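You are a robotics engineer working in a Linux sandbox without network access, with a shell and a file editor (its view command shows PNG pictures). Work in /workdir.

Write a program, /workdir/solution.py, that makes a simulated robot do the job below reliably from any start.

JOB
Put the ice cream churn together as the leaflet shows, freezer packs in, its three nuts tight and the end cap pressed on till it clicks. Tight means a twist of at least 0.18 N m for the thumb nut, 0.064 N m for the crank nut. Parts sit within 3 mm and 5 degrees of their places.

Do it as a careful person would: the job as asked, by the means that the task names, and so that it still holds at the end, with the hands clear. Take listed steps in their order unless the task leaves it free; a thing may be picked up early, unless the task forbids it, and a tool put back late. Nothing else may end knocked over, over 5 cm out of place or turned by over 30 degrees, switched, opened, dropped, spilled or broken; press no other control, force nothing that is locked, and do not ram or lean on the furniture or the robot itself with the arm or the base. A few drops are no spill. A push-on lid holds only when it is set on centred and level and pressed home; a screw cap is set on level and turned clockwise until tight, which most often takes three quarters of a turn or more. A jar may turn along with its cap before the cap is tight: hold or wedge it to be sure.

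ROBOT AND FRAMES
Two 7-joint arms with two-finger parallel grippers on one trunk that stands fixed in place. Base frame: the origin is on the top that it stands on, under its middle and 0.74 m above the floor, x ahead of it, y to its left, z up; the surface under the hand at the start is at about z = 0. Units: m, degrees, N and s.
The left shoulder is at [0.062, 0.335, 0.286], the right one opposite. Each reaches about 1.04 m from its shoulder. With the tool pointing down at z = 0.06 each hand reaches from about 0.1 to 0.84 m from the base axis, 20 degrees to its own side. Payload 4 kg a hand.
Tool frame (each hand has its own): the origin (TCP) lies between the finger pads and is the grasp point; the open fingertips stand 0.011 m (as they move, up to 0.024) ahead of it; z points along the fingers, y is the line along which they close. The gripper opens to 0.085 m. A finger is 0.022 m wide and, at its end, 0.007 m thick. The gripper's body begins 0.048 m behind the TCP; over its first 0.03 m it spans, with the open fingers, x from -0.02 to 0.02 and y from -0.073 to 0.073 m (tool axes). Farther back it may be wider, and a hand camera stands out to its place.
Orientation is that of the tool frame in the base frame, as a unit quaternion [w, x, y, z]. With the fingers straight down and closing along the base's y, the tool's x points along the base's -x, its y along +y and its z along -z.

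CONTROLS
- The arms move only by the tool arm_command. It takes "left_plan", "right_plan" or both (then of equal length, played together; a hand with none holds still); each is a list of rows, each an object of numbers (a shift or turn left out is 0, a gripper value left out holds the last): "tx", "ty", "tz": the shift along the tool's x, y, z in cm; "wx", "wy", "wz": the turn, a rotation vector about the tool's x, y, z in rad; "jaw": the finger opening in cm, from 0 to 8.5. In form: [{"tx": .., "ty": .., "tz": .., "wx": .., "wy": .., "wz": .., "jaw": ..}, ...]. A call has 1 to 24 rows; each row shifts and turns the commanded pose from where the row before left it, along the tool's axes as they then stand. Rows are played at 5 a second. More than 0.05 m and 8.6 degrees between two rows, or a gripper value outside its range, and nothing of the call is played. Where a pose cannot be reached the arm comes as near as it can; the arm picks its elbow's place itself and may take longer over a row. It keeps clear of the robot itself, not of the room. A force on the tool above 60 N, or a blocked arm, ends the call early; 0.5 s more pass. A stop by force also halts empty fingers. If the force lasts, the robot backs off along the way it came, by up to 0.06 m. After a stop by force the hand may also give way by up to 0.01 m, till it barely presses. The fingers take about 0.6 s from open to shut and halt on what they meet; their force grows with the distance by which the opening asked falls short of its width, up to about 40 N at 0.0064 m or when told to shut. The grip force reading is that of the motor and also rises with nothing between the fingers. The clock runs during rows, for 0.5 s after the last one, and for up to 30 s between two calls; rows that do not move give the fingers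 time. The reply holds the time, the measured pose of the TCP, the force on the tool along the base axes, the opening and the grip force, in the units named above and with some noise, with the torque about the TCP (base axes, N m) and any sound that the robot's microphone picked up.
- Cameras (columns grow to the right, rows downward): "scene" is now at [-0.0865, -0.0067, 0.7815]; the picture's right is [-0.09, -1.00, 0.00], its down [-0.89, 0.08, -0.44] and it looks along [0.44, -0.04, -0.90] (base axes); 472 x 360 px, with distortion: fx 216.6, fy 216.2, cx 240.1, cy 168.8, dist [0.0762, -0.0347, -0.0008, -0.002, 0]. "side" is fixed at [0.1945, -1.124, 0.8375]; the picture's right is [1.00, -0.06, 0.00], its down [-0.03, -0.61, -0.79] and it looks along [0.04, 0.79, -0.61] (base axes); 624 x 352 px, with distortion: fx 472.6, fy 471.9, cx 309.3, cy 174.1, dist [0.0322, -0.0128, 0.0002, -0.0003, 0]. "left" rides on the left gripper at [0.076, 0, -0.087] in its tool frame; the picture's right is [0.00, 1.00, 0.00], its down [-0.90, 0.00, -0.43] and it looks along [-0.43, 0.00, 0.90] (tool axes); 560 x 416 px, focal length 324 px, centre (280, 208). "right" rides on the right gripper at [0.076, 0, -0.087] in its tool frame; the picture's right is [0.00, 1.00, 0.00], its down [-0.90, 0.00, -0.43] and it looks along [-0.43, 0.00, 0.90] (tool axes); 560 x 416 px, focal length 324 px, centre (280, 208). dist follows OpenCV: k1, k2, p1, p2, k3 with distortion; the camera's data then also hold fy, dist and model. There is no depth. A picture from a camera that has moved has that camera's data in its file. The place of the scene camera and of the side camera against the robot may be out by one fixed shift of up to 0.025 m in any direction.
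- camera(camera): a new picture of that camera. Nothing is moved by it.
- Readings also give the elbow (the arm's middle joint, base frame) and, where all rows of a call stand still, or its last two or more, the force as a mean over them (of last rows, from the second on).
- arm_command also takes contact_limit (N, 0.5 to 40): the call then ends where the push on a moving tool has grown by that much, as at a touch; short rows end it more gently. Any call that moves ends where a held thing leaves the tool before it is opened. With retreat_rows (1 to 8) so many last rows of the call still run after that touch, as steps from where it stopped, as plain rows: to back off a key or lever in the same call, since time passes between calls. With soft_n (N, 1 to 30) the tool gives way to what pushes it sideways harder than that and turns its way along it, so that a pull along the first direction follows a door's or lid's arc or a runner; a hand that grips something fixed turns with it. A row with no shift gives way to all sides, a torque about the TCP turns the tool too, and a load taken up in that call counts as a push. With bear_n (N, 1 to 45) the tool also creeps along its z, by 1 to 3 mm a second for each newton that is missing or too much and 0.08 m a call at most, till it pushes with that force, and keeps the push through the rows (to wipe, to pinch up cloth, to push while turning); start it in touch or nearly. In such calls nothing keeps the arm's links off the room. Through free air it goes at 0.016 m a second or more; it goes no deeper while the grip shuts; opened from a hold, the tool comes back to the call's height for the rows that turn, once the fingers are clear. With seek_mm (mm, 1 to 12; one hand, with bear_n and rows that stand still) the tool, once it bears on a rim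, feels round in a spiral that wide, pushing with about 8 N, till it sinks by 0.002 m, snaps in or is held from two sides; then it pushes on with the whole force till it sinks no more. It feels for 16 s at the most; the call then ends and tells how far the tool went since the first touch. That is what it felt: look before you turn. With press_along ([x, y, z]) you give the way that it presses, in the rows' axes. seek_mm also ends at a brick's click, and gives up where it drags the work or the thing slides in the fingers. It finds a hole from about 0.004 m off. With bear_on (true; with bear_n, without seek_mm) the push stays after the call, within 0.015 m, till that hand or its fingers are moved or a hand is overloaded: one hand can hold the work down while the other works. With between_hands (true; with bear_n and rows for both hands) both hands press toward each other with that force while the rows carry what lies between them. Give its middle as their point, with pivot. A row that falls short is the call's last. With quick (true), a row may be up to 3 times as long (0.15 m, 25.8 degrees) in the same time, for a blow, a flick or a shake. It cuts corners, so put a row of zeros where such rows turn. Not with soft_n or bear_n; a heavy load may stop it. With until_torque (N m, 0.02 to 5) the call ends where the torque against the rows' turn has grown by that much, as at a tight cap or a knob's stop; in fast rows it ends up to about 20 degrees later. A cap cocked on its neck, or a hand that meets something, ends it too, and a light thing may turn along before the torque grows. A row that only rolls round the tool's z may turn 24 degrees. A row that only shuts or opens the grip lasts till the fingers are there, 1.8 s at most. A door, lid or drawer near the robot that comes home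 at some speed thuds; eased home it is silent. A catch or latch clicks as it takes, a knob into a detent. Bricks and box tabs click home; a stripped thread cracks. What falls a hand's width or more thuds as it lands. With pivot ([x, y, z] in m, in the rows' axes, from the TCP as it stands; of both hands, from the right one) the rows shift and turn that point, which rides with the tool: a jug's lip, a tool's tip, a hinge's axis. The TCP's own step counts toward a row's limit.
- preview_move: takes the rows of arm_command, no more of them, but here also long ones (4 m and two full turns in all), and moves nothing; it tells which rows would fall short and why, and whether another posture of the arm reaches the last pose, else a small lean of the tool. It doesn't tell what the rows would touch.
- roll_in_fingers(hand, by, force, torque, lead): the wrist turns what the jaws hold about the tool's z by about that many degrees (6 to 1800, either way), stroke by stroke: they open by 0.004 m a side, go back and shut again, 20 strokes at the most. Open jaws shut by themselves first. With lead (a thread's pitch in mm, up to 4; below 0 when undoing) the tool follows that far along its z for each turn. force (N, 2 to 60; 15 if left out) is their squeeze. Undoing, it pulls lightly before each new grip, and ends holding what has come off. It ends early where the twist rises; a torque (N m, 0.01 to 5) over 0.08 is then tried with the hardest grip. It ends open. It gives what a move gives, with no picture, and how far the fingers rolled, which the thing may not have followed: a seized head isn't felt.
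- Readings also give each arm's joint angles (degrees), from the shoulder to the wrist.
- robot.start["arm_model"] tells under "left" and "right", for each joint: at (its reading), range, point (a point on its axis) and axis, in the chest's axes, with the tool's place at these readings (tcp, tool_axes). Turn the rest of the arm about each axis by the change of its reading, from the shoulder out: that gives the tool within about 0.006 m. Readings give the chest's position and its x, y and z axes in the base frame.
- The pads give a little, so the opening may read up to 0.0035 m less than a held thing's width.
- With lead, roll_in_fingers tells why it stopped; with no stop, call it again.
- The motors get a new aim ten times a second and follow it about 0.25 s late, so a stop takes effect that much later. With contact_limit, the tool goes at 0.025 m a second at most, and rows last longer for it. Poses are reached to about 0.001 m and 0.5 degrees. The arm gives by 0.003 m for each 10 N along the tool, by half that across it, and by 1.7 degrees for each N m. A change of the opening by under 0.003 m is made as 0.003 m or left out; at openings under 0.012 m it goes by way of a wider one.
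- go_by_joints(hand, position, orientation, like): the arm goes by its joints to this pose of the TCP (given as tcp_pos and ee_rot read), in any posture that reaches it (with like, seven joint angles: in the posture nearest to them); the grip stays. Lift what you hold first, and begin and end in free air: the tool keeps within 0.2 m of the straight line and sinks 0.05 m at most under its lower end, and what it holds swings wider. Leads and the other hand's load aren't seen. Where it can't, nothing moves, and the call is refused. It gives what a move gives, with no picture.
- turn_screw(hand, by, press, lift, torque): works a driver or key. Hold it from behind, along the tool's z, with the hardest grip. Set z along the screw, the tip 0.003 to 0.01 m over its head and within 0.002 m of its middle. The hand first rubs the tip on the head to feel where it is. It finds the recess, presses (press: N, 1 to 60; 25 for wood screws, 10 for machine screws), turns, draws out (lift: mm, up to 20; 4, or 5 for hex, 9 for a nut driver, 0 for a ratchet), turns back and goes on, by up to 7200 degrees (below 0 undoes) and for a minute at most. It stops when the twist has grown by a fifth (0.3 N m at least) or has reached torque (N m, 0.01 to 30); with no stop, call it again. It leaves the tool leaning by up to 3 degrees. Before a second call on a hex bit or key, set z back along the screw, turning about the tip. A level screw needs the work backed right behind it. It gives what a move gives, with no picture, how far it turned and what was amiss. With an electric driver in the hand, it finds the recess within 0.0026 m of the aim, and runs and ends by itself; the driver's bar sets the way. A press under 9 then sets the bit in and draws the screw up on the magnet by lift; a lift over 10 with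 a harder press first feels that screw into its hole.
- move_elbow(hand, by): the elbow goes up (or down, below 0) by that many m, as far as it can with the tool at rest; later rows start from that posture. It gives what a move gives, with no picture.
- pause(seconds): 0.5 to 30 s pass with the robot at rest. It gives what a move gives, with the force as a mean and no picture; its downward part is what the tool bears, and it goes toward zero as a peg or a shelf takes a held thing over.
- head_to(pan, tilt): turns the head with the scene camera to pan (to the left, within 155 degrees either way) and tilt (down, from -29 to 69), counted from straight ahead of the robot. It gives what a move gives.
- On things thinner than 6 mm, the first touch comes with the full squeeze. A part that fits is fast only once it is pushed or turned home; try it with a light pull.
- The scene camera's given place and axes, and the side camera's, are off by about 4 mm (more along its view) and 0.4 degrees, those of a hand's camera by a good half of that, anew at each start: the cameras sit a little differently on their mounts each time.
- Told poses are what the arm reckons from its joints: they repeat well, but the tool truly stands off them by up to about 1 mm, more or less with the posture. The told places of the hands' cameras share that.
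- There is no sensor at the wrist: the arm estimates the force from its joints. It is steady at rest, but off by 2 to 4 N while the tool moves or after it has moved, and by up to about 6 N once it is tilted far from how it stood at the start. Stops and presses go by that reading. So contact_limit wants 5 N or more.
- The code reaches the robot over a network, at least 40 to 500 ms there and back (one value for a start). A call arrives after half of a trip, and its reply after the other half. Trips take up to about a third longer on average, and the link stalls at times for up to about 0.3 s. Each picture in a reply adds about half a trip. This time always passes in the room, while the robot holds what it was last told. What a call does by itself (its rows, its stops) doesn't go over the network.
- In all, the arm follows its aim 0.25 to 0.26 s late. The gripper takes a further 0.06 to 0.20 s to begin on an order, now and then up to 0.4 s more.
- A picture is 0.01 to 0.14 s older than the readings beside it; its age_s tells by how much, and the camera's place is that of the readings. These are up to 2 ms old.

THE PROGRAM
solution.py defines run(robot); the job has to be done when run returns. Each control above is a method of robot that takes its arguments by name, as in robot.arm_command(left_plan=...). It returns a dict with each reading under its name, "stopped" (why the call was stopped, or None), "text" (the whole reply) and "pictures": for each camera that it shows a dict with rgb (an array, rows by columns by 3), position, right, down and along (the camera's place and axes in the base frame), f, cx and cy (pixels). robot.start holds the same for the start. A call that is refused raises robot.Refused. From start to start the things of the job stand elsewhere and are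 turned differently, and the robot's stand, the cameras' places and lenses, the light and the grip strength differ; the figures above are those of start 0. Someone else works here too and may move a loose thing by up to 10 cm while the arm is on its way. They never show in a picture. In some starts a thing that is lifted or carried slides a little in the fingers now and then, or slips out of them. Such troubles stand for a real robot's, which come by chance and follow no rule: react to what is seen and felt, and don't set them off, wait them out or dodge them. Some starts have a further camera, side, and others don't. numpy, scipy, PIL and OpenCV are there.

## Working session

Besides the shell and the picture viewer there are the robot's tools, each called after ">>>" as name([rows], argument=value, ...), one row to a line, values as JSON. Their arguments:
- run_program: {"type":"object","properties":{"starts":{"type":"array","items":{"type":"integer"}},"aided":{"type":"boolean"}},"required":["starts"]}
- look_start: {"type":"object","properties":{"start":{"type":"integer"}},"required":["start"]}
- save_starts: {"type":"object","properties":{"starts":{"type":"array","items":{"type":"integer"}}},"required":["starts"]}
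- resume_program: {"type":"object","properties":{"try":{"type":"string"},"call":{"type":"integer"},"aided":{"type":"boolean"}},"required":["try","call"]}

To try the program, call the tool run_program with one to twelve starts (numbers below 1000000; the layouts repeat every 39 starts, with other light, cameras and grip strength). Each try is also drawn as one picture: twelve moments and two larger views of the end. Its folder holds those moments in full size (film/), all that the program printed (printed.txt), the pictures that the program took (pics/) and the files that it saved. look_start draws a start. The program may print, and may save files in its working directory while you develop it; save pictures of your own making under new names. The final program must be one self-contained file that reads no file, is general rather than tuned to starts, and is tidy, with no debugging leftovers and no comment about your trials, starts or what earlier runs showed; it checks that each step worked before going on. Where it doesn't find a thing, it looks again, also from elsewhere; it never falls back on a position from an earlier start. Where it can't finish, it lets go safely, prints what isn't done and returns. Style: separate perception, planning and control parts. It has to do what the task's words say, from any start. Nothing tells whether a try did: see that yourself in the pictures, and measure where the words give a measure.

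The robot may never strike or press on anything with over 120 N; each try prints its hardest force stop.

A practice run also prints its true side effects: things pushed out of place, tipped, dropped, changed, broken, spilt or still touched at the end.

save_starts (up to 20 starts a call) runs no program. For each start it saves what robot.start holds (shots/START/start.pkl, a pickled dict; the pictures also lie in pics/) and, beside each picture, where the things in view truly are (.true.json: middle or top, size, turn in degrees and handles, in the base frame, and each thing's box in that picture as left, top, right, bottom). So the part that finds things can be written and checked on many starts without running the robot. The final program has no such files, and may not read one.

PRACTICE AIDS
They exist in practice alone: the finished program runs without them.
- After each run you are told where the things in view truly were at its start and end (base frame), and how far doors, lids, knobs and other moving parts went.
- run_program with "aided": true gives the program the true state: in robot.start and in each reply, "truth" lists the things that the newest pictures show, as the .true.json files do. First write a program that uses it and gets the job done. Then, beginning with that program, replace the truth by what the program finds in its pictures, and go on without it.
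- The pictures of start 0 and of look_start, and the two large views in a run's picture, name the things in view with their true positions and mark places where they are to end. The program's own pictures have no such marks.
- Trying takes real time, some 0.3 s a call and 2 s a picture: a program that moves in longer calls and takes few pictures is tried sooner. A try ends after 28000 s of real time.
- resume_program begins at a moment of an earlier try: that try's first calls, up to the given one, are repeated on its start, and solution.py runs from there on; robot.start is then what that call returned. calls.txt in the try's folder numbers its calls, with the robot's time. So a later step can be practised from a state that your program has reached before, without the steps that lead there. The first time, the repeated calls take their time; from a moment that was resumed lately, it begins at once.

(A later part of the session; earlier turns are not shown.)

```bash
cd /workdir; cat src/00_head.py src/10_geometry.py src/20_shapes.py src/25_parts.py
```

```text
"""Assemble the ice cream churn of the leaflet with two arms and their hand cameras.

The file has five parts: geometry and shapes, perception (pictures to poses), planning (poses
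to grasps, views and paths), control (moves of the arms) and the job itself.
Lengths are in metres and angles in degrees, except in part drawings, which are in millimetres.
"""
import itertools
from dataclasses import dataclass
from functools import lru_cache

import cv2
import numpy as np
from scipy.spatial import ConvexHull, cKDTree
from scipy.spatial.transform import Rotation

MM = 0.001
UP = np.array([0.0, 0.0, 1.0])


# ======================================================================================
# Geometry: poses are 4 x 4 matrices
# ======================================================================================

def shift(x=0.0, y=0.0, z=0.0):
    pose = np.eye(4)
    pose[:3, 3] = x, y, z
    return pose


def turn(axis, degrees):
    """Rotation about the axis 'x', 'y' or 'z'."""
    i, j = {"x": (1, 2), "y": (2, 0), "z": (0, 1)}[axis]
    c, s = np.cos(np.radians(degrees)), np.sin(np.radians(degrees))
    pose = np.eye(4)
    pose[[i, i, j, j], [i, j, i, j]] = c, -s, s, c
    return pose


def make_pose(rotation, position):
    pose = np.eye(4)
    pose[:3, :3], pose[:3, 3] = rotation, position
    return pose


def nudge(step):
    """Pose of a shift and a rotation vector (rad), given as six numbers."""
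    return make_pose(cv2.Rodrigues(np.array(step[3:], float))[0], step[:3])


def step_of(pose):
    """The inverse of nudge."""
    return np.r_[pose[:3, 3], Rotation.from_matrix(pose[:3, :3]).as_rotvec()]


def inverse(pose):
    return make_pose(pose[:3, :3].T, -pose[:3, :3].T @ pose[:3, 3])


def apply(pose, points):
    return np.asarray(points) @ pose[:3, :3].T + pose[:3, 3]


def raised(pose, height):
    return shift(z=height) @ pose


def metres(pose):
    """A pose of a drawing, brought from millimetres to metres."""
    return make_pose(pose[:3, :3], pose[:3, 3] * MM)


def unit(vectors):
    return vectors / np.maximum(np.linalg.norm(vectors, axis=-1, keepdims=True), 1e-12)


def wrap(degrees, period=360.0):
    return (degrees + period / 2) % period - period / 2


def bearing(vector):
    return np.degrees(np.arctan2(vector[1], vector[0]))


def heading_vector(degrees):
    return turn("z", degrees)[:3, 0]


def angle_between(a, b):
    return np.degrees(np.arccos(np.clip(unit(a) @ unit(b), -1, 1)))


def tilt_of(pose):
    return angle_between(pose[:3, 2], UP)


def gap(a, b):
    """Distance between the origins of two poses."""
    return np.linalg.norm(a[:3, 3] - b[:3, 3])


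def swing(a, b):
    """The least rotation that takes direction a to direction b."""
    axis = np.cross(a, b)
    return nudge(np.r_[0, 0, 0, unit(axis) * np.arctan2(np.linalg.norm(axis), np.dot(a, b))])


def levelled(pose):
    """The pose turned about its origin so that its z points up."""
    return make_pose(swing(pose[:3, 2], UP)[:3, :3] @ pose[:3, :3], pose[:3, 3])


def yaw_of(pose):
    return bearing(levelled(pose)[:3, 0])


def blend(a, b, share):
    """The pose a share of the way from a to b."""
    rotation = step_of(inverse(a) @ b) * [0, 0, 0, share, share, share]
    return make_pose((a @ nudge(rotation))[:3, :3], a[:3, 3] + share * (b[:3, 3] - a[:3, 3]))


def thinned(points, cell):
    """One of the points from each cube of a size."""
    return points[np.unique(np.floor(points / cell), axis=0, return_index=True)[1]]


class Shape:
    """A rigid body drawn in millimetres, as sharp edges, smooth walls and opaque triangles."""

    def __init__(self):
        self.edges, self.walls, self.triangles, self.hulls = [], [], [], []

    def _loft(self, rings, at, sharp_rings, sharp_sides):
        """Join closed polygons of equal corner count; returns their corners in metres."""
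        rings = [apply(at, ring) * MM for ring in rings]
        for ring, sharp in zip(rings, sharp_rings):
            if sharp:
                self.edges += zip(ring, np.roll(ring, -1, axis=0))
        for a, b in zip(rings, rings[1:]):
            a_next, b_next = np.roll(a, -1, axis=0), np.roll(b, -1, axis=0)
            self.triangles += [*zip(a, a_next, b_next), *zip(a, b_next, b)]
            if sharp_sides and abs((a[0] - b[0]) @ at[:3, 2]) > 0.1 * MM:
                self.edges += zip(a, b)
        return rings

    def lathe(self, profile, at=np.eye(4), sides=32, smooth=()):
        """Body of revolution; the profile (radius, height) runs outward, up and inward again."""
        angles = np.linspace(0, 2 * np.pi, sides, endpoint=False)
        rings = [np.c_[r * np.cos(angles), r * np.sin(angles), np.full(sides, z)]
                 for r, z in profile]
        sharp = [r > 0 and i not in smooth for i, (r, _) in enumerate(profile)]
        rings = self._loft(rings, at, sharp, False)
        for (r0, z0), (r1, z1), a, b in zip(profile, profile[1:], rings, rings[1:]):
            if z1 > z0:
                self.walls.append((a.mean(0), b.mean(0), r0 * MM, r1 * MM))
                self.hulls.append(np.r_[a[::2], b[::2]])
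        return self

    def tube(self, outer, inner, z0, z1, at=np.eye(4)):
        """Box with the half sizes outer and a square-cornered hole with the half sizes inner."""
        corners = np.array([(1, 1), (-1, 1), (-1, -1), (1, -1)])
        levels = [(inner, z0), (outer, z0), (outer, z1), (inner, z1), (inner, z0)]
        rings = [np.c_[corners * half, np.full(4, z)] for half, z in levels]
        hollow = max(inner) > 0
        rings = self._loft(rings[:4 + hollow], at, [hollow, True, True, hollow, False], False)
        self.edges += zip(rings[1], rings[2])
        self.hulls.append(np.r_[rings[1], rings[2]])
        return self

    def box(self, half, z0, z1, at=np.eye(4)):
        return self.tube(half, (0, 0), z0, z1, at)

    def prism(self, outline, z0, z1, at=np.eye(4), smooth=False):
        """Extruded polygon that runs anticlockwise and is star-shaped about its middle."""
        outline = np.asarray(outline, float)
        middle = np.tile(outline.mean(0), (len(outline), 1))
        levels = [(middle, z0), (outline, z0), (outline, z1), (middle, z1)]
        rings = [np.c_[ring, np.full(len(ring), z)] for ring, z in levels]
        rings = self._loft(rings, at, [False, True, True, False], not smooth)
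        self.hulls.append(np.r_[rings[1], rings[2]])
        return self

    def finish(self, spacing=1.5):
        """Sample the edges and the surface; returns the shape, ready for use."""
        self.spacing = spacing * MM
        self.triangles = np.array(self.triangles).reshape(-1, 3, 3)
        sides = self.triangles[:, 1:] - self.triangles[:, :1]
        area = np.linalg.norm(np.cross(sides[:, 0], sides[:, 1]), axis=1) / 2
        self.triangles, area = self.triangles[area > 1e-10], area[area > 1e-10]
        self.edge_points, self.edge_tangents = sample_segments(self.edges, self.spacing)
        self.corners = np.unique(self.triangles.reshape(-1, 3).round(6), axis=0)
        random = np.random.default_rng(0)
        count = int(area.sum() / (2 * self.spacing) ** 2)
        chosen = self.triangles[random.choice(len(area), count, p=area / area.sum())]
        inner = np.einsum("nk,nkj->nj", random.dirichlet((1, 1, 1), count), chosen)
        self.surface = np.r_[inner, self.edge_points[::2]]
        self.fine, self.coarse = thinned(self.surface, 2.5 * MM), thinned(self.surface, 10 * MM)
        self.centre = inner.mean(0) if count else np.zeros(3)
        self.low, self.high = self.corners.min(0), self.corners.max(0)
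        self.middle = (self.low + self.high) / 2
        self.radius = np.linalg.norm(self.corners - self.middle, axis=1).max()
        return self

    def contours(self, eye):
        """Points and tangents of all lines that may show from the eye, hidden or not."""
        outlines = []
        for a, b, r0, r1 in self.walls:
            length = np.linalg.norm(b - a)
            axis = (b - a) / length
            height = (eye - a) @ axis
            out = eye - a - height * axis
            cos = (r0 + height * (r1 - r0) / length) / max(np.linalg.norm(out), 1e-9)
            if abs(cos) < 1:
                out = unit(out)
                side = np.sqrt(1 - cos * cos) * np.cross(axis, out)
                outlines += [(a + r0 * v, b + r1 * v) for v in (cos * out + side, cos * out - side)]
        points, tangents = sample_segments(outlines, self.spacing)
        return np.r_[self.edge_points, points], np.r_[self.edge_tangents, tangents]


def sample_segments(segments, spacing):
    """Evenly spaced points along a list of segments, with their directions."""
    if not len(segments):
        return np.zeros((0, 3)), np.zeros((0, 3))
    segments = np.array(segments)
    spans = segments[:, 1] - segments[:, 0]
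    lengths = np.maximum(np.linalg.norm(spans, axis=1), 1e-9)
    ends = np.cumsum(lengths)
    stations = np.arange(spacing / 2, ends[-1], spacing)
    index = np.searchsorted(ends, stations)
    back = (ends[index] - stations) / lengths[index]
    return segments[index, 1] - back[:, None] * spans[index], unit(spans[index])


def fingertip(opening):
    """How far the fingertips stand ahead of the TCP."""
    return np.sqrt(0.0571 ** 2 - (opening / 2 - 0.0056) ** 2) - 0.0328


def gripper_blocks(opening):
    """Convex pieces of a hand: (half width along x, middle in x, outline in y and z), in mm."""
    a, tip = opening / 2 / MM, fingertip(opening) / MM
    finger = [(11, 0, [(a, tip - 38), (a + 7.5, tip - 38), (a + 7.5, tip), (a, tip)]),
              (8, 0, [(a + 7, tip - 38), (a + 14, tip - 38), (a + 13, tip - 7), (a + 7, tip - 5)]),
              (20, 0, [(5, -84), (19, -84), (a + 15, tip - 46), (a + 12, tip - 36),
                       (a + 1, tip - 40)]),
              (14, 0, [(a + 8, tip - 48), (48, -80), (66 + a / 7, -72 - a / 3),
                       (a + 31, tip - 40), (a + 14, tip - 34)])]
    mirrored = [(half, x, [(-y, z) for y, z in outline[::-1]]) for half, x, outline in finger]
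    body = [(20, 0, [(-45, -90), (45, -90), (42, -72), (20, -48), (-20, -48), (-42, -72)])]
    return finger + mirrored + body


@lru_cache(maxsize=None)
def gripper_shape(half_millimetres):
    shape = Shape()
    for half, x, outline in gripper_blocks(half_millimetres * MM / 2):
        shape.prism(outline, x - half, x + half, turn("z", 90) @ turn("x", 90))
    return shape.finish(8)


def gripper_bodies(view):
    if view.tool is None:
        return []
    return [(gripper_shape(round(2 * view.opening / MM)), view.tool)]


def rod(a, b, radius, rings=2):
    """Rings of points round a thick line."""
    ring = np.array([heading_vector(angle) for angle in range(0, 360, 30)]) * radius
    ring = ring @ swing(UP, unit(b - a))[:3, :3].T
    return np.concatenate([middle + ring for middle in np.linspace(a, b, rings)])


def block(xs, ys, zs):
    return np.array(list(itertools.product(xs, ys, zs))) * MM


def hand_hulls(opening):
    """Convex pieces of a hand with its camera and wrist, in the tool frame."""
    housings = [block((30, 100), (-25, 25), (-125, -76)), block((-62, 0), (-25, 25), (-130, -82)),
                block((0, 88), (-50, 50), (-190, -140)),
                rod(-0.078 * UP, -0.2 * UP, 0.042), rod(-0.15 * UP, -0.36 * UP, 0.052)]
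    return gripper_shape(round(2 * opening / MM)).hulls + housings


POLE = rod(np.zeros(3), 0.9 * UP, 0.06, 40)
LINK_RADIUS = 0.055


# ======================================================================================
# The parts of the churn, each drawn upright on its origin, and the things around them
# ======================================================================================

FLOOR = 12.0
SLEEVES = [turn("z", angle) @ shift(62.5) for angle in (45, 135, 225, 315)]
STUDS = [shift(104), shift(-104)]
CRANK_PIN = shift(70)
BOARD = 8.0
STAND = shift(122, -90)


def draw_tub():
    shape = Shape().lathe([(0, 0), (85.4, 0), (93, 126), (83.8, 126), (80.4, FLOOR), (0, FLOOR)],
                          sides=64)
    shape.lathe([(48.7, FLOOR), (48.7, 20.5), (44.6, 20.5), (44.6, FLOOR)], sides=48, smooth=(0, 3))
    for sleeve in SLEEVES:
        shape.tube((13.3, 30.6), (11.4, 28.4), FLOOR, 35, sleeve)
    for stud, angle in zip(STUDS, (0, 180)):
        shape.lathe([(9.1, 126), (9.1, 150), (0, 150)], stud)
        shape.lathe([(3, 150), (3, 167), (2, 168), (0, 168)], stud, sides=16, smooth=(1,))
        shape.prism([(89, 100), (115.2, 120), (115.2, 126), (89, 126)], -12.9, 12.9,
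                    turn("z", angle) @ turn("x", 90))
    return shape.finish(1.5)


def draw_can():
    shape = Shape().lathe([(0, 0), (43, 0), (44, 1), (44, 118), (41.7, 118), (41.7, 4), (0, 4)],
                          sides=48, smooth=(1, 5))
    return shape.lathe([(8, 4), (8, 17), (4.5, 17), (4.5, 4)], smooth=(0,)).finish(1.2)


def draw_shaft():
    shape = Shape().lathe([(0, 0), (3, 0), (4, 1.5), (4, 14.5)], sides=16, smooth=(2, 3))
    shape.lathe([(0, 14.5), (10, 14.5), (10, 17.5), (0, 17.5)])
    shape.box((4, 4), 17.5, 166).box((3.2, 3.2), 169.3, 169.4)
    return shape.lathe([(3, 169.4), (3, 179), (1.9, 180), (0, 180)], sides=16,
                       smooth=(0, 1)).finish(0.8)


def draw_paddle():
    shape = Shape().tube((9, 9), (5.3, 5.3), 0, 28)
    for angle in (0, 90, 180, 270):
        shape.box((14.5, 1.6), 1.5, 19.4, turn("z", angle) @ shift(23.5))
    return shape.finish(0.8)


def draw_lid():
    return Shape().lathe([(6.3, 6), (36.1, 6), (36.1, 0), (38.9, 0), (40.7, 1.8), (40.7, 6),
                          (46, 6), (46, 9), (14, 9), (14, 22), (6.9, 22), (6.3, 21), (6.3, 6)],
                         sides=48, smooth=(12,)).finish(1)


def draw_pack():
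    shape = Shape().box((26.5, 9.9), 0.5, 95.3)
    shape.edges = []
    corners = np.array(list(itertools.product((-25.3, 25.3), (-8.7, 8.7), (1.7, 94.1)))) * MM
    shape.walls += [(a, b, 1.7 * MM, 1.7 * MM) for a, b in itertools.combinations(corners, 2)
                    if np.count_nonzero(a - b) == 1]
    return shape.lathe([(8.45, 95.8), (8.45, 109), (7.5, 110), (0, 110)], smooth=(1,)).finish(1)


def draw_bridge():
    end = [(104 + 13 * np.cos(t), 13 * np.sin(t)) for t in np.linspace(0.1, 2.26, 10)]
    ring = [(19 * np.cos(t), 19 * np.sin(t)) for t in np.linspace(0.74, 1.47, 5)]
    half = end + ring + [(-x, y) for x, y in (end + ring)[::-1]]
    shape = Shape().prism(half + [(x, -y) for x, y in half[::-1]], 0, 8, smooth=True)
    for hole, radius in zip([np.eye(4), *STUDS], (9.3, 5, 5)):
        shape.lathe([(radius, 8)], hole)
    return shape.finish(1)


def draw_collar(hole, neck, shoulder, radius, height):
    return Shape().lathe([(hole, 0), (neck, 0), (neck, shoulder), (radius, shoulder),
                          (radius, height), (hole, height), (hole, 0)], smooth=(6,)).finish(0.7)


def draw_crank():
    shape = Shape().tube((11.2, 11.2), (4.6, 4.6), 0, 15.5).box((33.4, 7.5), 0, 8.7, shift(44.6))
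    return shape.lathe([(3.9, 8.7), (3.9, 63), (2.9, 64), (0, 64)], CRANK_PIN, sides=16,
                       smooth=(1,)).finish(0.8)


def draw_grip():
    return Shape().lathe([(5.1, 0), (9.9, 0), (11.7, 15), (11.7, 30), (9.9, 45), (5.6, 45),
                          (5.1, 44), (5.1, 0)], smooth=(2, 3, 7)).finish(0.7)


def draw_dome(hole, radius, shoulder, top, height):
    return Shape().lathe([(hole, 0), (radius, 0), (radius, shoulder), (top, height),
                          (0, height)]).finish(0.6)


def draw_pack_board():
    shape = Shape().box((150, 135), 0, BOARD)
    for x in (-120, -60, 0, 60):
        shape.tube((15, 32), (12.4, 29), BOARD, 33, shift(x, -90))
    return shape.lathe([(12, BOARD), (12, 25.5), (5, 25.5)], STAND).finish(2)


def draw_bridge_board():
    shape = Shape().box((150, 140), 0, BOARD)
    for x in (-55, 55):
        shape.box((4, 24), BOARD, 18, shift(x, 110))
    return shape.finish(2)


def draw_leaflet():
    return Shape().prism([(0, 0), (286, 0), (143, 259)], -210.5, 210.5, turn("x", 90)).finish(3)


def draw_lugs():
    shape = Shape()
    for stud in STUDS:
        shape.box((11, 12.9), 120, 126, stud).lathe([(9.1, 126), (9.1, 150)], stud)
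    return shape.finish(3)


@dataclass(frozen=True)
class Hold:
    """A place to grip a part (mm): the fingers close along one of the azimuths about its z.

    They reach depth below the point, and may lean by up to slant when the part is fitted;
    a hold without a slant only serves to stand the part up.
    """

    point: tuple
    width: float
    depth: float
    slant: float = None
    azimuths: tuple = tuple(range(0, 360, 15))


@dataclass(eq=False)
class Kind:
    """A sort of thing: how it looks, how it may lie and where it is gripped.

    turns is the order of its symmetry about z (0 if round), patch the piece of it that has the
    colour, and perches the heights, besides table and board, at which it may be laid out.
    """

    name: str
    shape: Shape
    colour: str
    turns: int = 0
    count: int = 1
    rests: tuple = ()
    holds: tuple = ()
    patch: Shape = None
    perches: tuple = ()
    loose: bool = True

    def __post_init__(self):
        self.patch = self.patch or self.shape
        self.rests = (np.eye(4), *self.rests)


ON_SIDE, ON_END, OVER = turn("x", 90), turn("y", 90), turn("x", 180)
TUMBLED = (turn("x", 25), turn("x", 52), ON_SIDE, OVER)
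SQUARE, ACROSS, ALONG = (0, 90, 180, 270), (90, 270), (0, 180)

TUB = Kind("tub", draw_tub(), "red", 2, patch=draw_lugs())
CAN = Kind("can", draw_can(), "grey", patch=Shape().lathe([(44, 117), (44, 118)]).finish(3),
           holds=tuple(Hold(tuple(108 * UP + 42.85 * heading_vector(angle)), 4, 10, 20,
                            (angle, angle + 180)) for angle in range(0, 360, 30)))
SHAFT = Kind("shaft", draw_shaft(), "pale", 4, rests=(turn("x", 92),), perches=(11,),
             holds=(Hold((0, 0, 155), 8, 12, 60, SQUARE),))
PADDLE = Kind("paddle", draw_paddle(), "pale", 4, 3, (OVER,),
              (Hold((0, 0, 24), 18, 3.5, 20, SQUARE),))
LID = Kind("lid", draw_lid(), "red", rests=(turn("x", 160),), holds=(Hold((0, 0, 16), 28, 5.5, 20),))
PACK = Kind("freezer pack", draw_pack(), "blue", 2, 4,
            (ON_SIDE, ON_END, turn("x", 45), turn("y", 45)),
            (Hold((0, 0, 103), 16.9, 6, 20), Hold((0, 0, 70), 54, 14, None, ALONG),
             Hold((0, 0, 70), 20.8, 14, None, ACROSS)),
            Shape().box((27, 10.4), 0, 95.8).finish(3))
BRIDGE = Kind("bridge", draw_bridge(), "red", 2, perches=(18,),
              holds=(Hold((0, 0, 4), 38, 7, 0, ACROSS),))
THUMB_NUT = Kind("thumb nut", draw_collar(3.7, 8.1, 4, 12.8, 14), "yellow", 0, 2, TUMBLED,
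                 (Hold((0, 0, 9), 26, 6, 0),))
BUSHING = Kind("bushing", draw_collar(6, 9, 8.2, 14, 18), "pale", 0, 1, TUMBLED,
               (Hold((0, 0, 13.5), 28, 4, 30),))
CRANK = Kind("crank", draw_crank(), "pale", 1,
             rests=tuple(turn("x", angle) for angle in (20, -20, 92, -92)),
             holds=(Hold((0, 0, 9), 22.4, 6.5, 30, ACROSS), Hold((70, 0, 36), 7.8, 12)))
GRIP = Kind("crank grip", draw_grip(), "brown", rests=(ON_SIDE,),
            holds=(Hold((0, 0, 27), 23.4, 11, 60),))
CRANK_NUT = Kind("crank nut", draw_dome(3, 12.5, 15, 10.5, 21), "green", 0, 1, TUMBLED,
                 (Hold((0, 0, 9), 25, 6, 0),))
CAP = Kind("end cap", draw_dome(3, 8.7, 11.4, 6, 14.5), "black", 0, 1, TUMBLED,
           (Hold((0, 0, 7), 17.4, 4.5, 0),))
PACK_BOARD = Kind("pack board", draw_pack_board(), "plywood", 1, loose=False)
BRIDGE_BOARD = Kind("bridge board", draw_bridge_board(), "plywood", 1, loose=False)
LEAFLET = Kind("leaflet", draw_leaflet(), "print", 2, loose=False)
BOARDS = (PACK_BOARD, BRIDGE_BOARD)
```

```bash
cd /workdir; cat src/30_fit.py src/35_mount.py src/40_find.py
```

```text
# ======================================================================================
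# Perception: fitting shapes to the edges in pictures
# ======================================================================================

class View:
    """A picture with the pose of its camera (x right, y down, z along the view)."""

    def __init__(self, rgb, camera, focal, centre, tool=None, opening=0.0):
        self.rgb, self.camera, self.focal, self.centre = rgb, camera, focal, np.array(centre)
        self.tool, self.opening = tool, opening
        self.tint, self.robot = None, []

    @property
    def eye(self):
        return self.camera[:3, 3]

    def local(self, points):
        return (points - self.eye) @ self.camera[:3, :3]

    def project(self, points):
        """Pixels of points; the middle of the first pixel is at (0, 0)."""
        local = self.local(points)
        return local[..., :2] / np.maximum(local[..., 2:], 0.01) * self.focal + self.centre

    def ray(self, pixel):
        return unit(self.camera[:3, :3] @ np.r_[(pixel - self.centre) / self.focal, 1])

    def at_height(self, pixel, height):
        ray = self.ray(pixel)
        return self.eye + ray * (height - self.eye[2]) / min(ray[2], -0.05)

    def frames(self, pixels, margin=0):
        size = np.array(self.rgb.shape[1::-1])
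        return ((pixels >= margin) & (pixels <= size - 1 - margin)).all(-1)

    def hidden(self, points, bodies, slack=1.5 * MM):
        """Which points lie behind one of the bodies, given as (shape, pose)."""
        covered = np.zeros(len(points), bool)
        for shape, pose in bodies:
            eye = apply(inverse(pose), self.eye)
            rays = apply(inverse(pose), points) - eye
            reach = np.linalg.norm(rays, axis=1)
            along = np.clip(rays @ (shape.middle - eye) / reach ** 2, 0, 1)
            miss = np.linalg.norm(eye + along[:, None] * rays - shape.middle, axis=1)
            near = np.flatnonzero((miss < shape.radius) & ~covered)
            if not len(near):
                continue
            a, b, c = (shape.triangles - eye).transpose(1, 0, 2)
            planes = np.stack([np.cross(b, c), np.cross(c, a), np.cross(a, b)])
            volume = (planes[0] * a).sum(1)
            front = volume < -1e-13
            planes = (planes[:, front] / volume[front, None]).astype(np.float32)
            u, v, w = planes @ rays[near].T.astype(np.float32)
            beyond = (reach[near] / (reach[near] - slack)).astype(np.float32)
            covered[near] = ((np.minimum(np.minimum(u, v), w) >= 0) & (u + v + w > beyond)).any(0)
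        return covered


class Contours:
    """The lines of a shape that show in a view, and the edge strength found across them."""

    STEP = 0.5
    PLAIN = 0.12

    def __init__(self, shape, pose, view, blockers, reach, most=500):
        points, tangents = shape.contours(apply(inverse(pose), view.eye))
        points, tangents = apply(pose, points), tangents @ pose[:3, :3].T
        pixels = view.project(points)
        length = np.linalg.norm(view.project(points + shape.spacing * tangents) - pixels, axis=1)
        share = np.minimum(length / 2.5, 1) * view.frames(pixels, 3)
        share *= min(1, 2 * most / max(share.sum(), 1))
        keep = np.flatnonzero(np.diff(np.floor(np.cumsum(share)), prepend=0) > 0)
        keep = keep[~view.hidden(points[keep], [(shape, pose), *blockers])]
        points, tangents, self.pixels = points[keep], tangents[keep], pixels[keep]
        along = unit(view.project(points + 1e-4 * tangents) - self.pixels)
        self.normals = along[:, ::-1] * [-1, 1]
        self.points, self.view = points, view
        local = view.local(points)
        slope = np.c_[self.normals, -(self.normals * local[:, :2]).sum(1) / local[:, 2]]
        slope = (slope * view.focal / local[:, 2:]) @ view.camera[:3, :3].T
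        lever = points - apply(pose, shape.middle)
        self.jacobian = np.c_[slope, np.cross(lever, slope)]
        self.strength = self._strength(view.rgb, along, reach)

    def _strength(self, rgb, along, reach):
        """Contrast of edges parallel to each line, at half-pixel steps across it."""
        offsets = np.arange(-reach - 1, reach + 1.1, self.STEP)
        if not len(along):
            return np.zeros((0, len(offsets) - 4), np.float32)
        line = self.pixels[:, None] + offsets[:, None] * self.normals[:, None]
        grid = np.concatenate([line + k * along[:, None] for k in (-1.2, 0, 1.2)])
        colours = cv2.remap(rgb, grid.astype(np.float32), None, cv2.INTER_CUBIC,
                            borderMode=cv2.BORDER_REPLICATE).astype(np.float32)
        before, on, after = colours.reshape(3, len(along), -1, 3)
        mean = (before + on + after) / 3
        mix = np.float32([[0.33, 0.9, 0.5], [0.34, -0.9, 0.5], [0.33, 0, -1]])
        across = (((mean[:, 3:-1] - mean[:, 1:-3]) @ mix) ** 2).sum(-1)
        lengthwise = ((((after - before)[:, 2:-2] / 2.4) @ mix) ** 2).sum(-1)
        level = mean.mean((1, 2))[:, None] + 25
        return np.sqrt(np.maximum(across - 2 * lengthwise, 0)) / level * 4


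def softened(strength):
    return strength / (strength + Contours.PLAIN)


def search_step(strength, jacobian, spread, random):
    """The pose step, within spread, that lays the lines on the most edges (cross-entropy search)."""
    count, width = strength.shape
    rows = np.arange(count)[:, None] * width
    value = softened(strength)
    value -= 0.5 * value.mean(1, keepdims=True)
    scaled = (jacobian @ spread / Contours.STEP).astype(np.float32)
    mean, root = np.zeros(spread.shape[1]), np.eye(spread.shape[1])
    for _ in range(5):
        blur = np.sqrt(((scaled @ root) ** 2).sum(1).mean()) / 4
        table = cv2.GaussianBlur(value, (0, 1), max(blur, 0.5), borderType=cv2.BORDER_CONSTANT)
        table[:, [0, -1]] = 0
        steps = mean + random.standard_normal((200, len(mean))) @ root.T
        steps[0] = mean
        columns = np.clip(scaled @ steps.T.astype(np.float32) + width / 2, 0, width - 1)
        scores = table.ravel()[rows + columns.astype(int)].mean(0) - 0.002 * (steps ** 2).sum(1)
        best = steps[np.argsort(-scores)[:20]]
        mean = best[:8].mean(0)
        root = np.linalg.cholesky((best - mean).T @ (best - mean) / 20 + 0.1 * root @ root.T)
    return mean


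def nearest_edges(strength, expected, tolerance):
    """Offset in pixels and weight of the best edge near the expected offset on each line."""
    count, width = strength.shape
    offsets = (np.arange(1, width - 1) - (width - 1) / 2) * Contours.STEP
    left, middle, right = strength[:, :-2], strength[:, 1:-1], strength[:, 2:]
    peaks = (middle >= left) & (middle > right)
    weights = softened(middle) ** 2 * peaks
    weights = weights * np.exp(-0.5 * ((offsets - expected[:, None]) / tolerance) ** 2)
    best = np.arange(count), weights.argmax(1)
    curve = np.minimum(left[best] - 2 * middle[best] + right[best], -1e-6)
    fine = np.clip((left[best] - right[best]) / (2 * curve), -0.5, 0.5)
    return offsets[best[1]] + fine * Contours.STEP, weights[best]


def freedom(slide, lift, lean, spin, axis=UP):
    """How far a fit may move a pose: across and along an axis, and in degrees off and about it."""
    basis = swing(UP, axis)[:3, :3]
    spread = np.zeros((6, 6))
    spread[:3, :3] = basis * [slide, slide, lift]
    spread[3:, 3:] = basis * np.radians([lean, lean, spin])
    return spread


@dataclass
class Fit:
    pose: np.ndarray
    support: float
    count: int


def fit_shape(shape, pose, views, spread, blockers=(), search=True, rounds=2):
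    """Move the pose, within about spread, till the shape's lines lie on edges in all views."""
    random = np.random.default_rng(1)
    start, total = pose, np.zeros(6)
    pivot = shift(*apply(pose, shape.middle))
    support, count = 0.0, 0
    for stage in range(-search, rounds):
        nearest = max(min(np.linalg.norm(pivot[:3, 3] - view.eye) for view in views), 0.05)
        travel = np.abs(spread[:3]).max() + 0.6 * np.abs(spread[3:]).max() * shape.radius
        wide = int(np.clip(2.5 * travel * views[0].focal / nearest, 4, 24))
        lines = [Contours(shape, pose, view, [*blockers, *gripper_bodies(view)],
                          wide if stage < 0 else 4, 250 if stage < 0 else 500) for view in views]
        strength = np.concatenate([line.strength for line in lines])
        jacobian = np.concatenate([line.jacobian for line in lines])
        count = len(strength)
        if count < 12:
            return Fit(start, 0.0, count)
        if stage < 0:
            total = search_step(strength, jacobian, spread, random)
        else:
            scaled, step = jacobian @ spread, np.zeros(6)
            for tolerance in (1.3, 1.0, 0.7, 0.7):
                offsets, weights = nearest_edges(strength, scaled @ step, tolerance)
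                weighted = scaled.T * weights * min(1, 60 / count)
                step = np.linalg.solve(weighted @ scaled + np.eye(6), weighted @ offsets - total)
            total = total + step
            support = float(np.sqrt(weights).mean())
        pose = pivot @ nudge(spread @ total) @ inverse(pivot) @ start
    return Fit(pose, support, count)


def pad_lines(opening):
    """The edges of the two finger pads as a hand's own camera sees them, in the tool frame."""
    tip, half, rounding = fingertip(opening) / MM, 11.0, 4.5
    root = tip - 37.45
    corner = [(half - rounding * (1 - np.cos(t)), tip - rounding * (1 - np.sin(t)))
              for t in np.linspace(0, np.pi / 2, 4)]
    outline = [(-half, root), (half, root), *corner, *[(-x, z) for x, z in corner[::-1]]]
    shape = Shape().box((0.1, 0.1), 0, 0.1)
    shape.edges = []
    for side in (1, -1):
        face, rubber, back = side * (opening / 2 / MM + np.array([0, 1.5, 6.68]))
        lines = [((x0, face, z0), (x1, face, z1))
                 for (x0, z0), (x1, z1) in zip(outline, outline[1:] + outline[:1])]
        lines += [((half, y, root), (half, y, tip - rounding)) for y in (rubber, back)]
        lines += [((x, rubber, z), (x, back, z)) for x, z in ((half, root), (10.1, tip - 1.9))]
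        shape.edges += list(np.array(lines) * MM)
    return shape.finish(0.7)


def camera_pose(picture):
    axes = np.array([picture["right"], picture["down"], picture["along"]]).T
    return make_pose(Rotation.from_matrix(axes).as_matrix(), picture["position"])


class HandCamera:
    """A camera on a hand, whose true place on its mount is found from the open finger pads."""

    def __init__(self, picture, tool, opening):
        self.told = self.mount = inverse(tool) @ camera_pose(picture)
        self.tint = None
        view = self.view(picture, opening)
        view.camera, view.tool = self.told, None
        pads = pad_lines(opening)
        pads.middle, pads.radius = self.told[:3, 3], 0.03
        fit = fit_shape(pads, np.eye(4), [view], freedom(3 * MM, 4 * MM, 0.3, 0.3))
        self.mount = inverse(fit.pose) @ self.told

    def view(self, picture, opening):
        tool = camera_pose(picture) @ inverse(self.told)
        return View(np.ascontiguousarray(picture["rgb"]), tool @ self.mount, picture["f"],
                    (picture["cx"] - 0.5, picture["cy"] - 0.5), tool, opening)


# ======================================================================================
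# Perception: finding things by colour, outline and edges
# ======================================================================================

def ramp(values, start, end):
    return np.clip((values - start) / (end - start), 0, 1)


def neutral(a, b):
    return ramp(a + b, -0.14, -0.28) * ramp(a + b, -0.8, -0.65)


COLOURS = {
    "wood": lambda a, b, light, dip: ramp(np.hypot(a + 0.03, b), 0.2, 0.13),
    "print": lambda a, b, light, dip: ramp(np.hypot(a + 0.03, b), 0.13, 0.2),
    "plywood": lambda a, b, light, dip: ramp(a - b, -0.035, -0.07) * ramp(np.hypot(a, b), 0.2, 0.14),
    "grey": lambda a, b, light, dip: neutral(a, b),
    "pale": lambda a, b, light, dip: neutral(a, b) * ramp(light, -0.7, -0.3),
    "black": lambda a, b, light, dip: neutral(a - 0.08, b) * ramp(light, -0.2, -0.5)
    * ramp(dip, 0.15, 0.4),
    "brown": lambda a, b, light, dip: ramp(1.5 * a - 0.5 * b, 0.05, 0.11) * ramp(a - b, 0.3, 0.2)
    * ramp(dip, 0.0, 0.15),
    "red": lambda a, b, light, dip: ramp(a - b, 0.2, 0.4),
    "yellow": lambda a, b, light, dip: ramp(b - a, 0.22, 0.42) * ramp(a, -0.3, -0.2),
    "green": lambda a, b, light, dip: ramp(a, -0.25, -0.45) * ramp(b - 0.25 * a, -0.04, 0.06),
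    "blue": lambda a, b, light, dip: ramp(a + b, -0.5, -0.75) * ramp(b - 0.25 * a, -0.16, -0.24),
    "teal": lambda a, b, light, dip: ramp(a, -0.35, -0.5) * ramp(abs(b - 0.25 * a + 0.11), 0.11, 0.07),
}


def tones(rgb):
    """Red against green, green against blue and brightness, all as logarithms."""
    logs = np.log(cv2.GaussianBlur(rgb.astype(np.float32), (0, 0), 0.6) + 4)
    return cv2.transform(logs, np.float32([[1, -1, 0], [0, 1, -1], [1 / 3, 1 / 3, 1 / 3]]))


def table_tint(views):
    """The commonest warm tint in pictures of the table, which sets a camera's white balance."""
    tints = np.concatenate([tones(view.rgb)[::4, ::4, :2].reshape(-1, 2) for view in views])
    counts, a, b = np.histogram2d(*tints.T, bins=50, range=[(0.1, 0.45), (0.1, 0.45)])
    row, column = np.unravel_index(cv2.GaussianBlur(counts, (0, 0), 2).argmax(), counts.shape)
    return np.median(tints[np.linalg.norm(tints - [a[row], b[column]], axis=1) < 0.04], axis=0)


@lru_cache(maxsize=60)
def colour_map(view, colour):
    """How much each pixel of a view has a colour, from 0 to 1, measured against the table."""
    a, b, light = cv2.split(tones(view.rgb) - np.float32([*view.tint, 0]))
    wood = np.hypot(a + 0.04, b) < 0.1
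    light -= np.median(light[wood] if wood.mean() > 0.02 else light)
    width = int(0.035 * view.focal / max(view.eye[2] - 0.02, 0.1)) | 1
    dip = cv2.morphologyEx(light, cv2.MORPH_BLACKHAT, np.ones((width, width), np.uint8))
    return COLOURS[colour](a, b, light, dip).astype(np.float32)


def fill_hulls(size, outlines):
    mask = np.zeros(size, np.uint8)
    for outline in outlines:
        corners = (np.clip(outline, -2000, 2000) * 16).astype(np.int32)
        cv2.fillConvexPoly(mask, cv2.convexHull(corners), 1, shift=4)
    return mask


def silhouette(view, hulls, grow=0):
    """Mask of convex point sets in a view."""
    ahead = [hull for hull in hulls if view.local(hull)[:, 2].max() > 0.02]
    mask = fill_hulls(view.rgb.shape[:2], [view.project(hull) for hull in ahead])
    return cv2.dilate(mask, np.ones((2 * grow + 1, 2 * grow + 1), np.uint8))


def hulls_of(shape, pose):
    return [apply(pose, hull) for hull in shape.hulls]


class Grid:
    """Square cells in a level plane about a middle point; columns run along x and rows along y."""

    def __init__(self, middle, half, cell):
        counts = np.ceil(np.broadcast_to(half, 2) / cell).astype(int)
        self.cell, self.size = cell, tuple(2 * counts[::-1] + 1)
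        self.corner = np.array(middle, float) - np.r_[counts * cell, 0]

    def point(self, row, column):
        return self.corner + np.array([column, row, 0]) * self.cell

    def peak(self, values):
        return self.point(*np.unravel_index(values.argmax(), values.shape))

    def _mapping(self, view):
        rays = view.camera[:3, :3].T @ np.c_[np.eye(3)[:, :2] * self.cell, self.corner - view.eye]
        return np.r_[rays[:2] * view.focal + np.outer(view.centre, rays[2]), rays[2:]]

    def sample(self, view, image):
        """An image of a view, laid onto the plane."""
        return cv2.warpPerspective(image, self._mapping(view), self.size[::-1],
                                   flags=cv2.INTER_LINEAR | cv2.WARP_INVERSE_MAP)

    def show(self, view, values):
        """Values of the cells as they appear in a view."""
        return cv2.warpPerspective(values, self._mapping(view), view.rgb.shape[1::-1])

    def shadow(self, hulls, eye):
        """The cells that convex point sets cover as seen from the eye."""
        rays = [hull - eye for hull in hulls]
        cast = [eye + ray * (self.corner[2] - eye[2]) / np.minimum(ray[:, 2:], -0.02)
                for ray in rays]
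        return fill_hulls(self.size, [(hull - self.corner)[:, :2] / self.cell for hull in cast])


class Evidence:
    """Where a colour shows in some views, within the table and beside known bodies."""

    def __init__(self, colour, views, hulls, grid, table):
        self.views = list(views)
        self.open = {view: (grid.show(view, table) > silhouette(view, hulls + view.robot, 2))
                     .astype(np.float32) for view in views}
        self.colour = {view: colour_map(view, colour) * self.open[view] for view in views}

    def share(self, grid):
        """For each cell, the share of the views that show the colour there."""
        seen = sum(grid.sample(view, self.open[view]) for view in self.views)
        return sum(grid.sample(view, self.colour[view]) for view in self.views) / (seen + 0.3)

    def best_views(self, points, count):
        """The nearest views among those that show most of the points."""
        def merit(view):
            pixels = view.project(points)
            column, row = pixels[view.frames(pixels)].astype(int).T
            distance = np.linalg.norm(points.mean(0) - view.eye)
            return self.open[view][row, column].sum() / len(points) / distance
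        merits = {view: merit(view) for view in self.views}
        ranked = sorted(self.views, key=merits.get, reverse=True)
        return [view for view in ranked[:count] if merits[view] > 0.15 * merits[ranked[0]]]

    def match(self, patch, pose, views):
        """How well a patch is filled with the colour, less how much of it spills round the patch."""
        totals = np.zeros((2, 2))
        for view in views:
            inside = silhouette(view, hulls_of(patch, pose))
            near, far = (cv2.dilate(inside, np.ones((n, n), np.uint8)) for n in (3, 9))
            for total, mask in zip(totals, (inside > 0, far > near)):
                seen = max(self.open[view][mask].sum(), 0.5 * mask.sum())
                total += self.colour[view][mask].sum(), seen
        filled, spilt = totals[:, 0] / (totals[:, 1] + 15)
        return filled - spilt


@dataclass(eq=False)
class Thing:
    kind: Kind
    pose: np.ndarray
    score: float = 0.0

    @property
    def body(self):
        return self.kind.shape, self.pose

    @property
    def middle(self):
        return apply(self.pose, self.kind.shape.middle)


@lru_cache(maxsize=None)
def attitudes(kind):
    """The rotations in which a kind is looked for."""
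    step = 15 if kind.shape.radius < 0.08 else 6
    found = []
    for rest in kind.rests:
        period = 360 if abs(rest[2, 2]) < 0.999 else 360 // kind.turns if kind.turns else 1
        found += [turn("z", yaw) @ rest for yaw in range(0, period, step if kind.turns else 20)]
    return found


def lowest(shape, pose):
    return apply(pose, shape.corners)[:, 2].min()


def set_on(shape, pose, level):
    return raised(pose, level - lowest(shape, pose))


def guess_poses(kind, evidence, spot, level):
    """Poses near a spot, best first, in which the kind's outline covers the most of its colour."""
    patch = kind.patch
    slack = 0.01 + 0.8 * np.linalg.norm((patch.high - patch.low)[:2]) / 2
    cell = np.clip(patch.radius / 25, 0.8 * MM, 4 * MM)
    views = evidence.best_views(spot + 0.5 * np.r_[np.eye(3), -np.eye(3)] * slack, 3)
    if not views:
        return []
    stamp = Grid(spot, 1.2 * patch.radius, cell)
    window = Grid(spot, 1.2 * patch.radius + slack, cell)
    fields = [window.sample(view, evidence.colour[view] - 0.4 * evidence.open[view])
              for view in views]
    guesses = []
    for attitude in attitudes(kind):
        pose = shift(*(spot - apply(attitude, patch.middle))) @ attitude
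        pose = set_on(kind.shape, pose, level)
        hulls = hulls_of(patch, pose)
        votes = sum(cv2.matchTemplate(values, stamp.shadow(hulls, view.eye).astype(np.float32),
                                      cv2.TM_CCORR) for view, values in zip(views, fields))
        offset = window.peak(votes) - stamp.corner
        guesses.append((votes.max(), shift(*offset) @ pose))
    return [pose for _, pose in sorted(guesses, key=lambda guess: -guess[0])]
```

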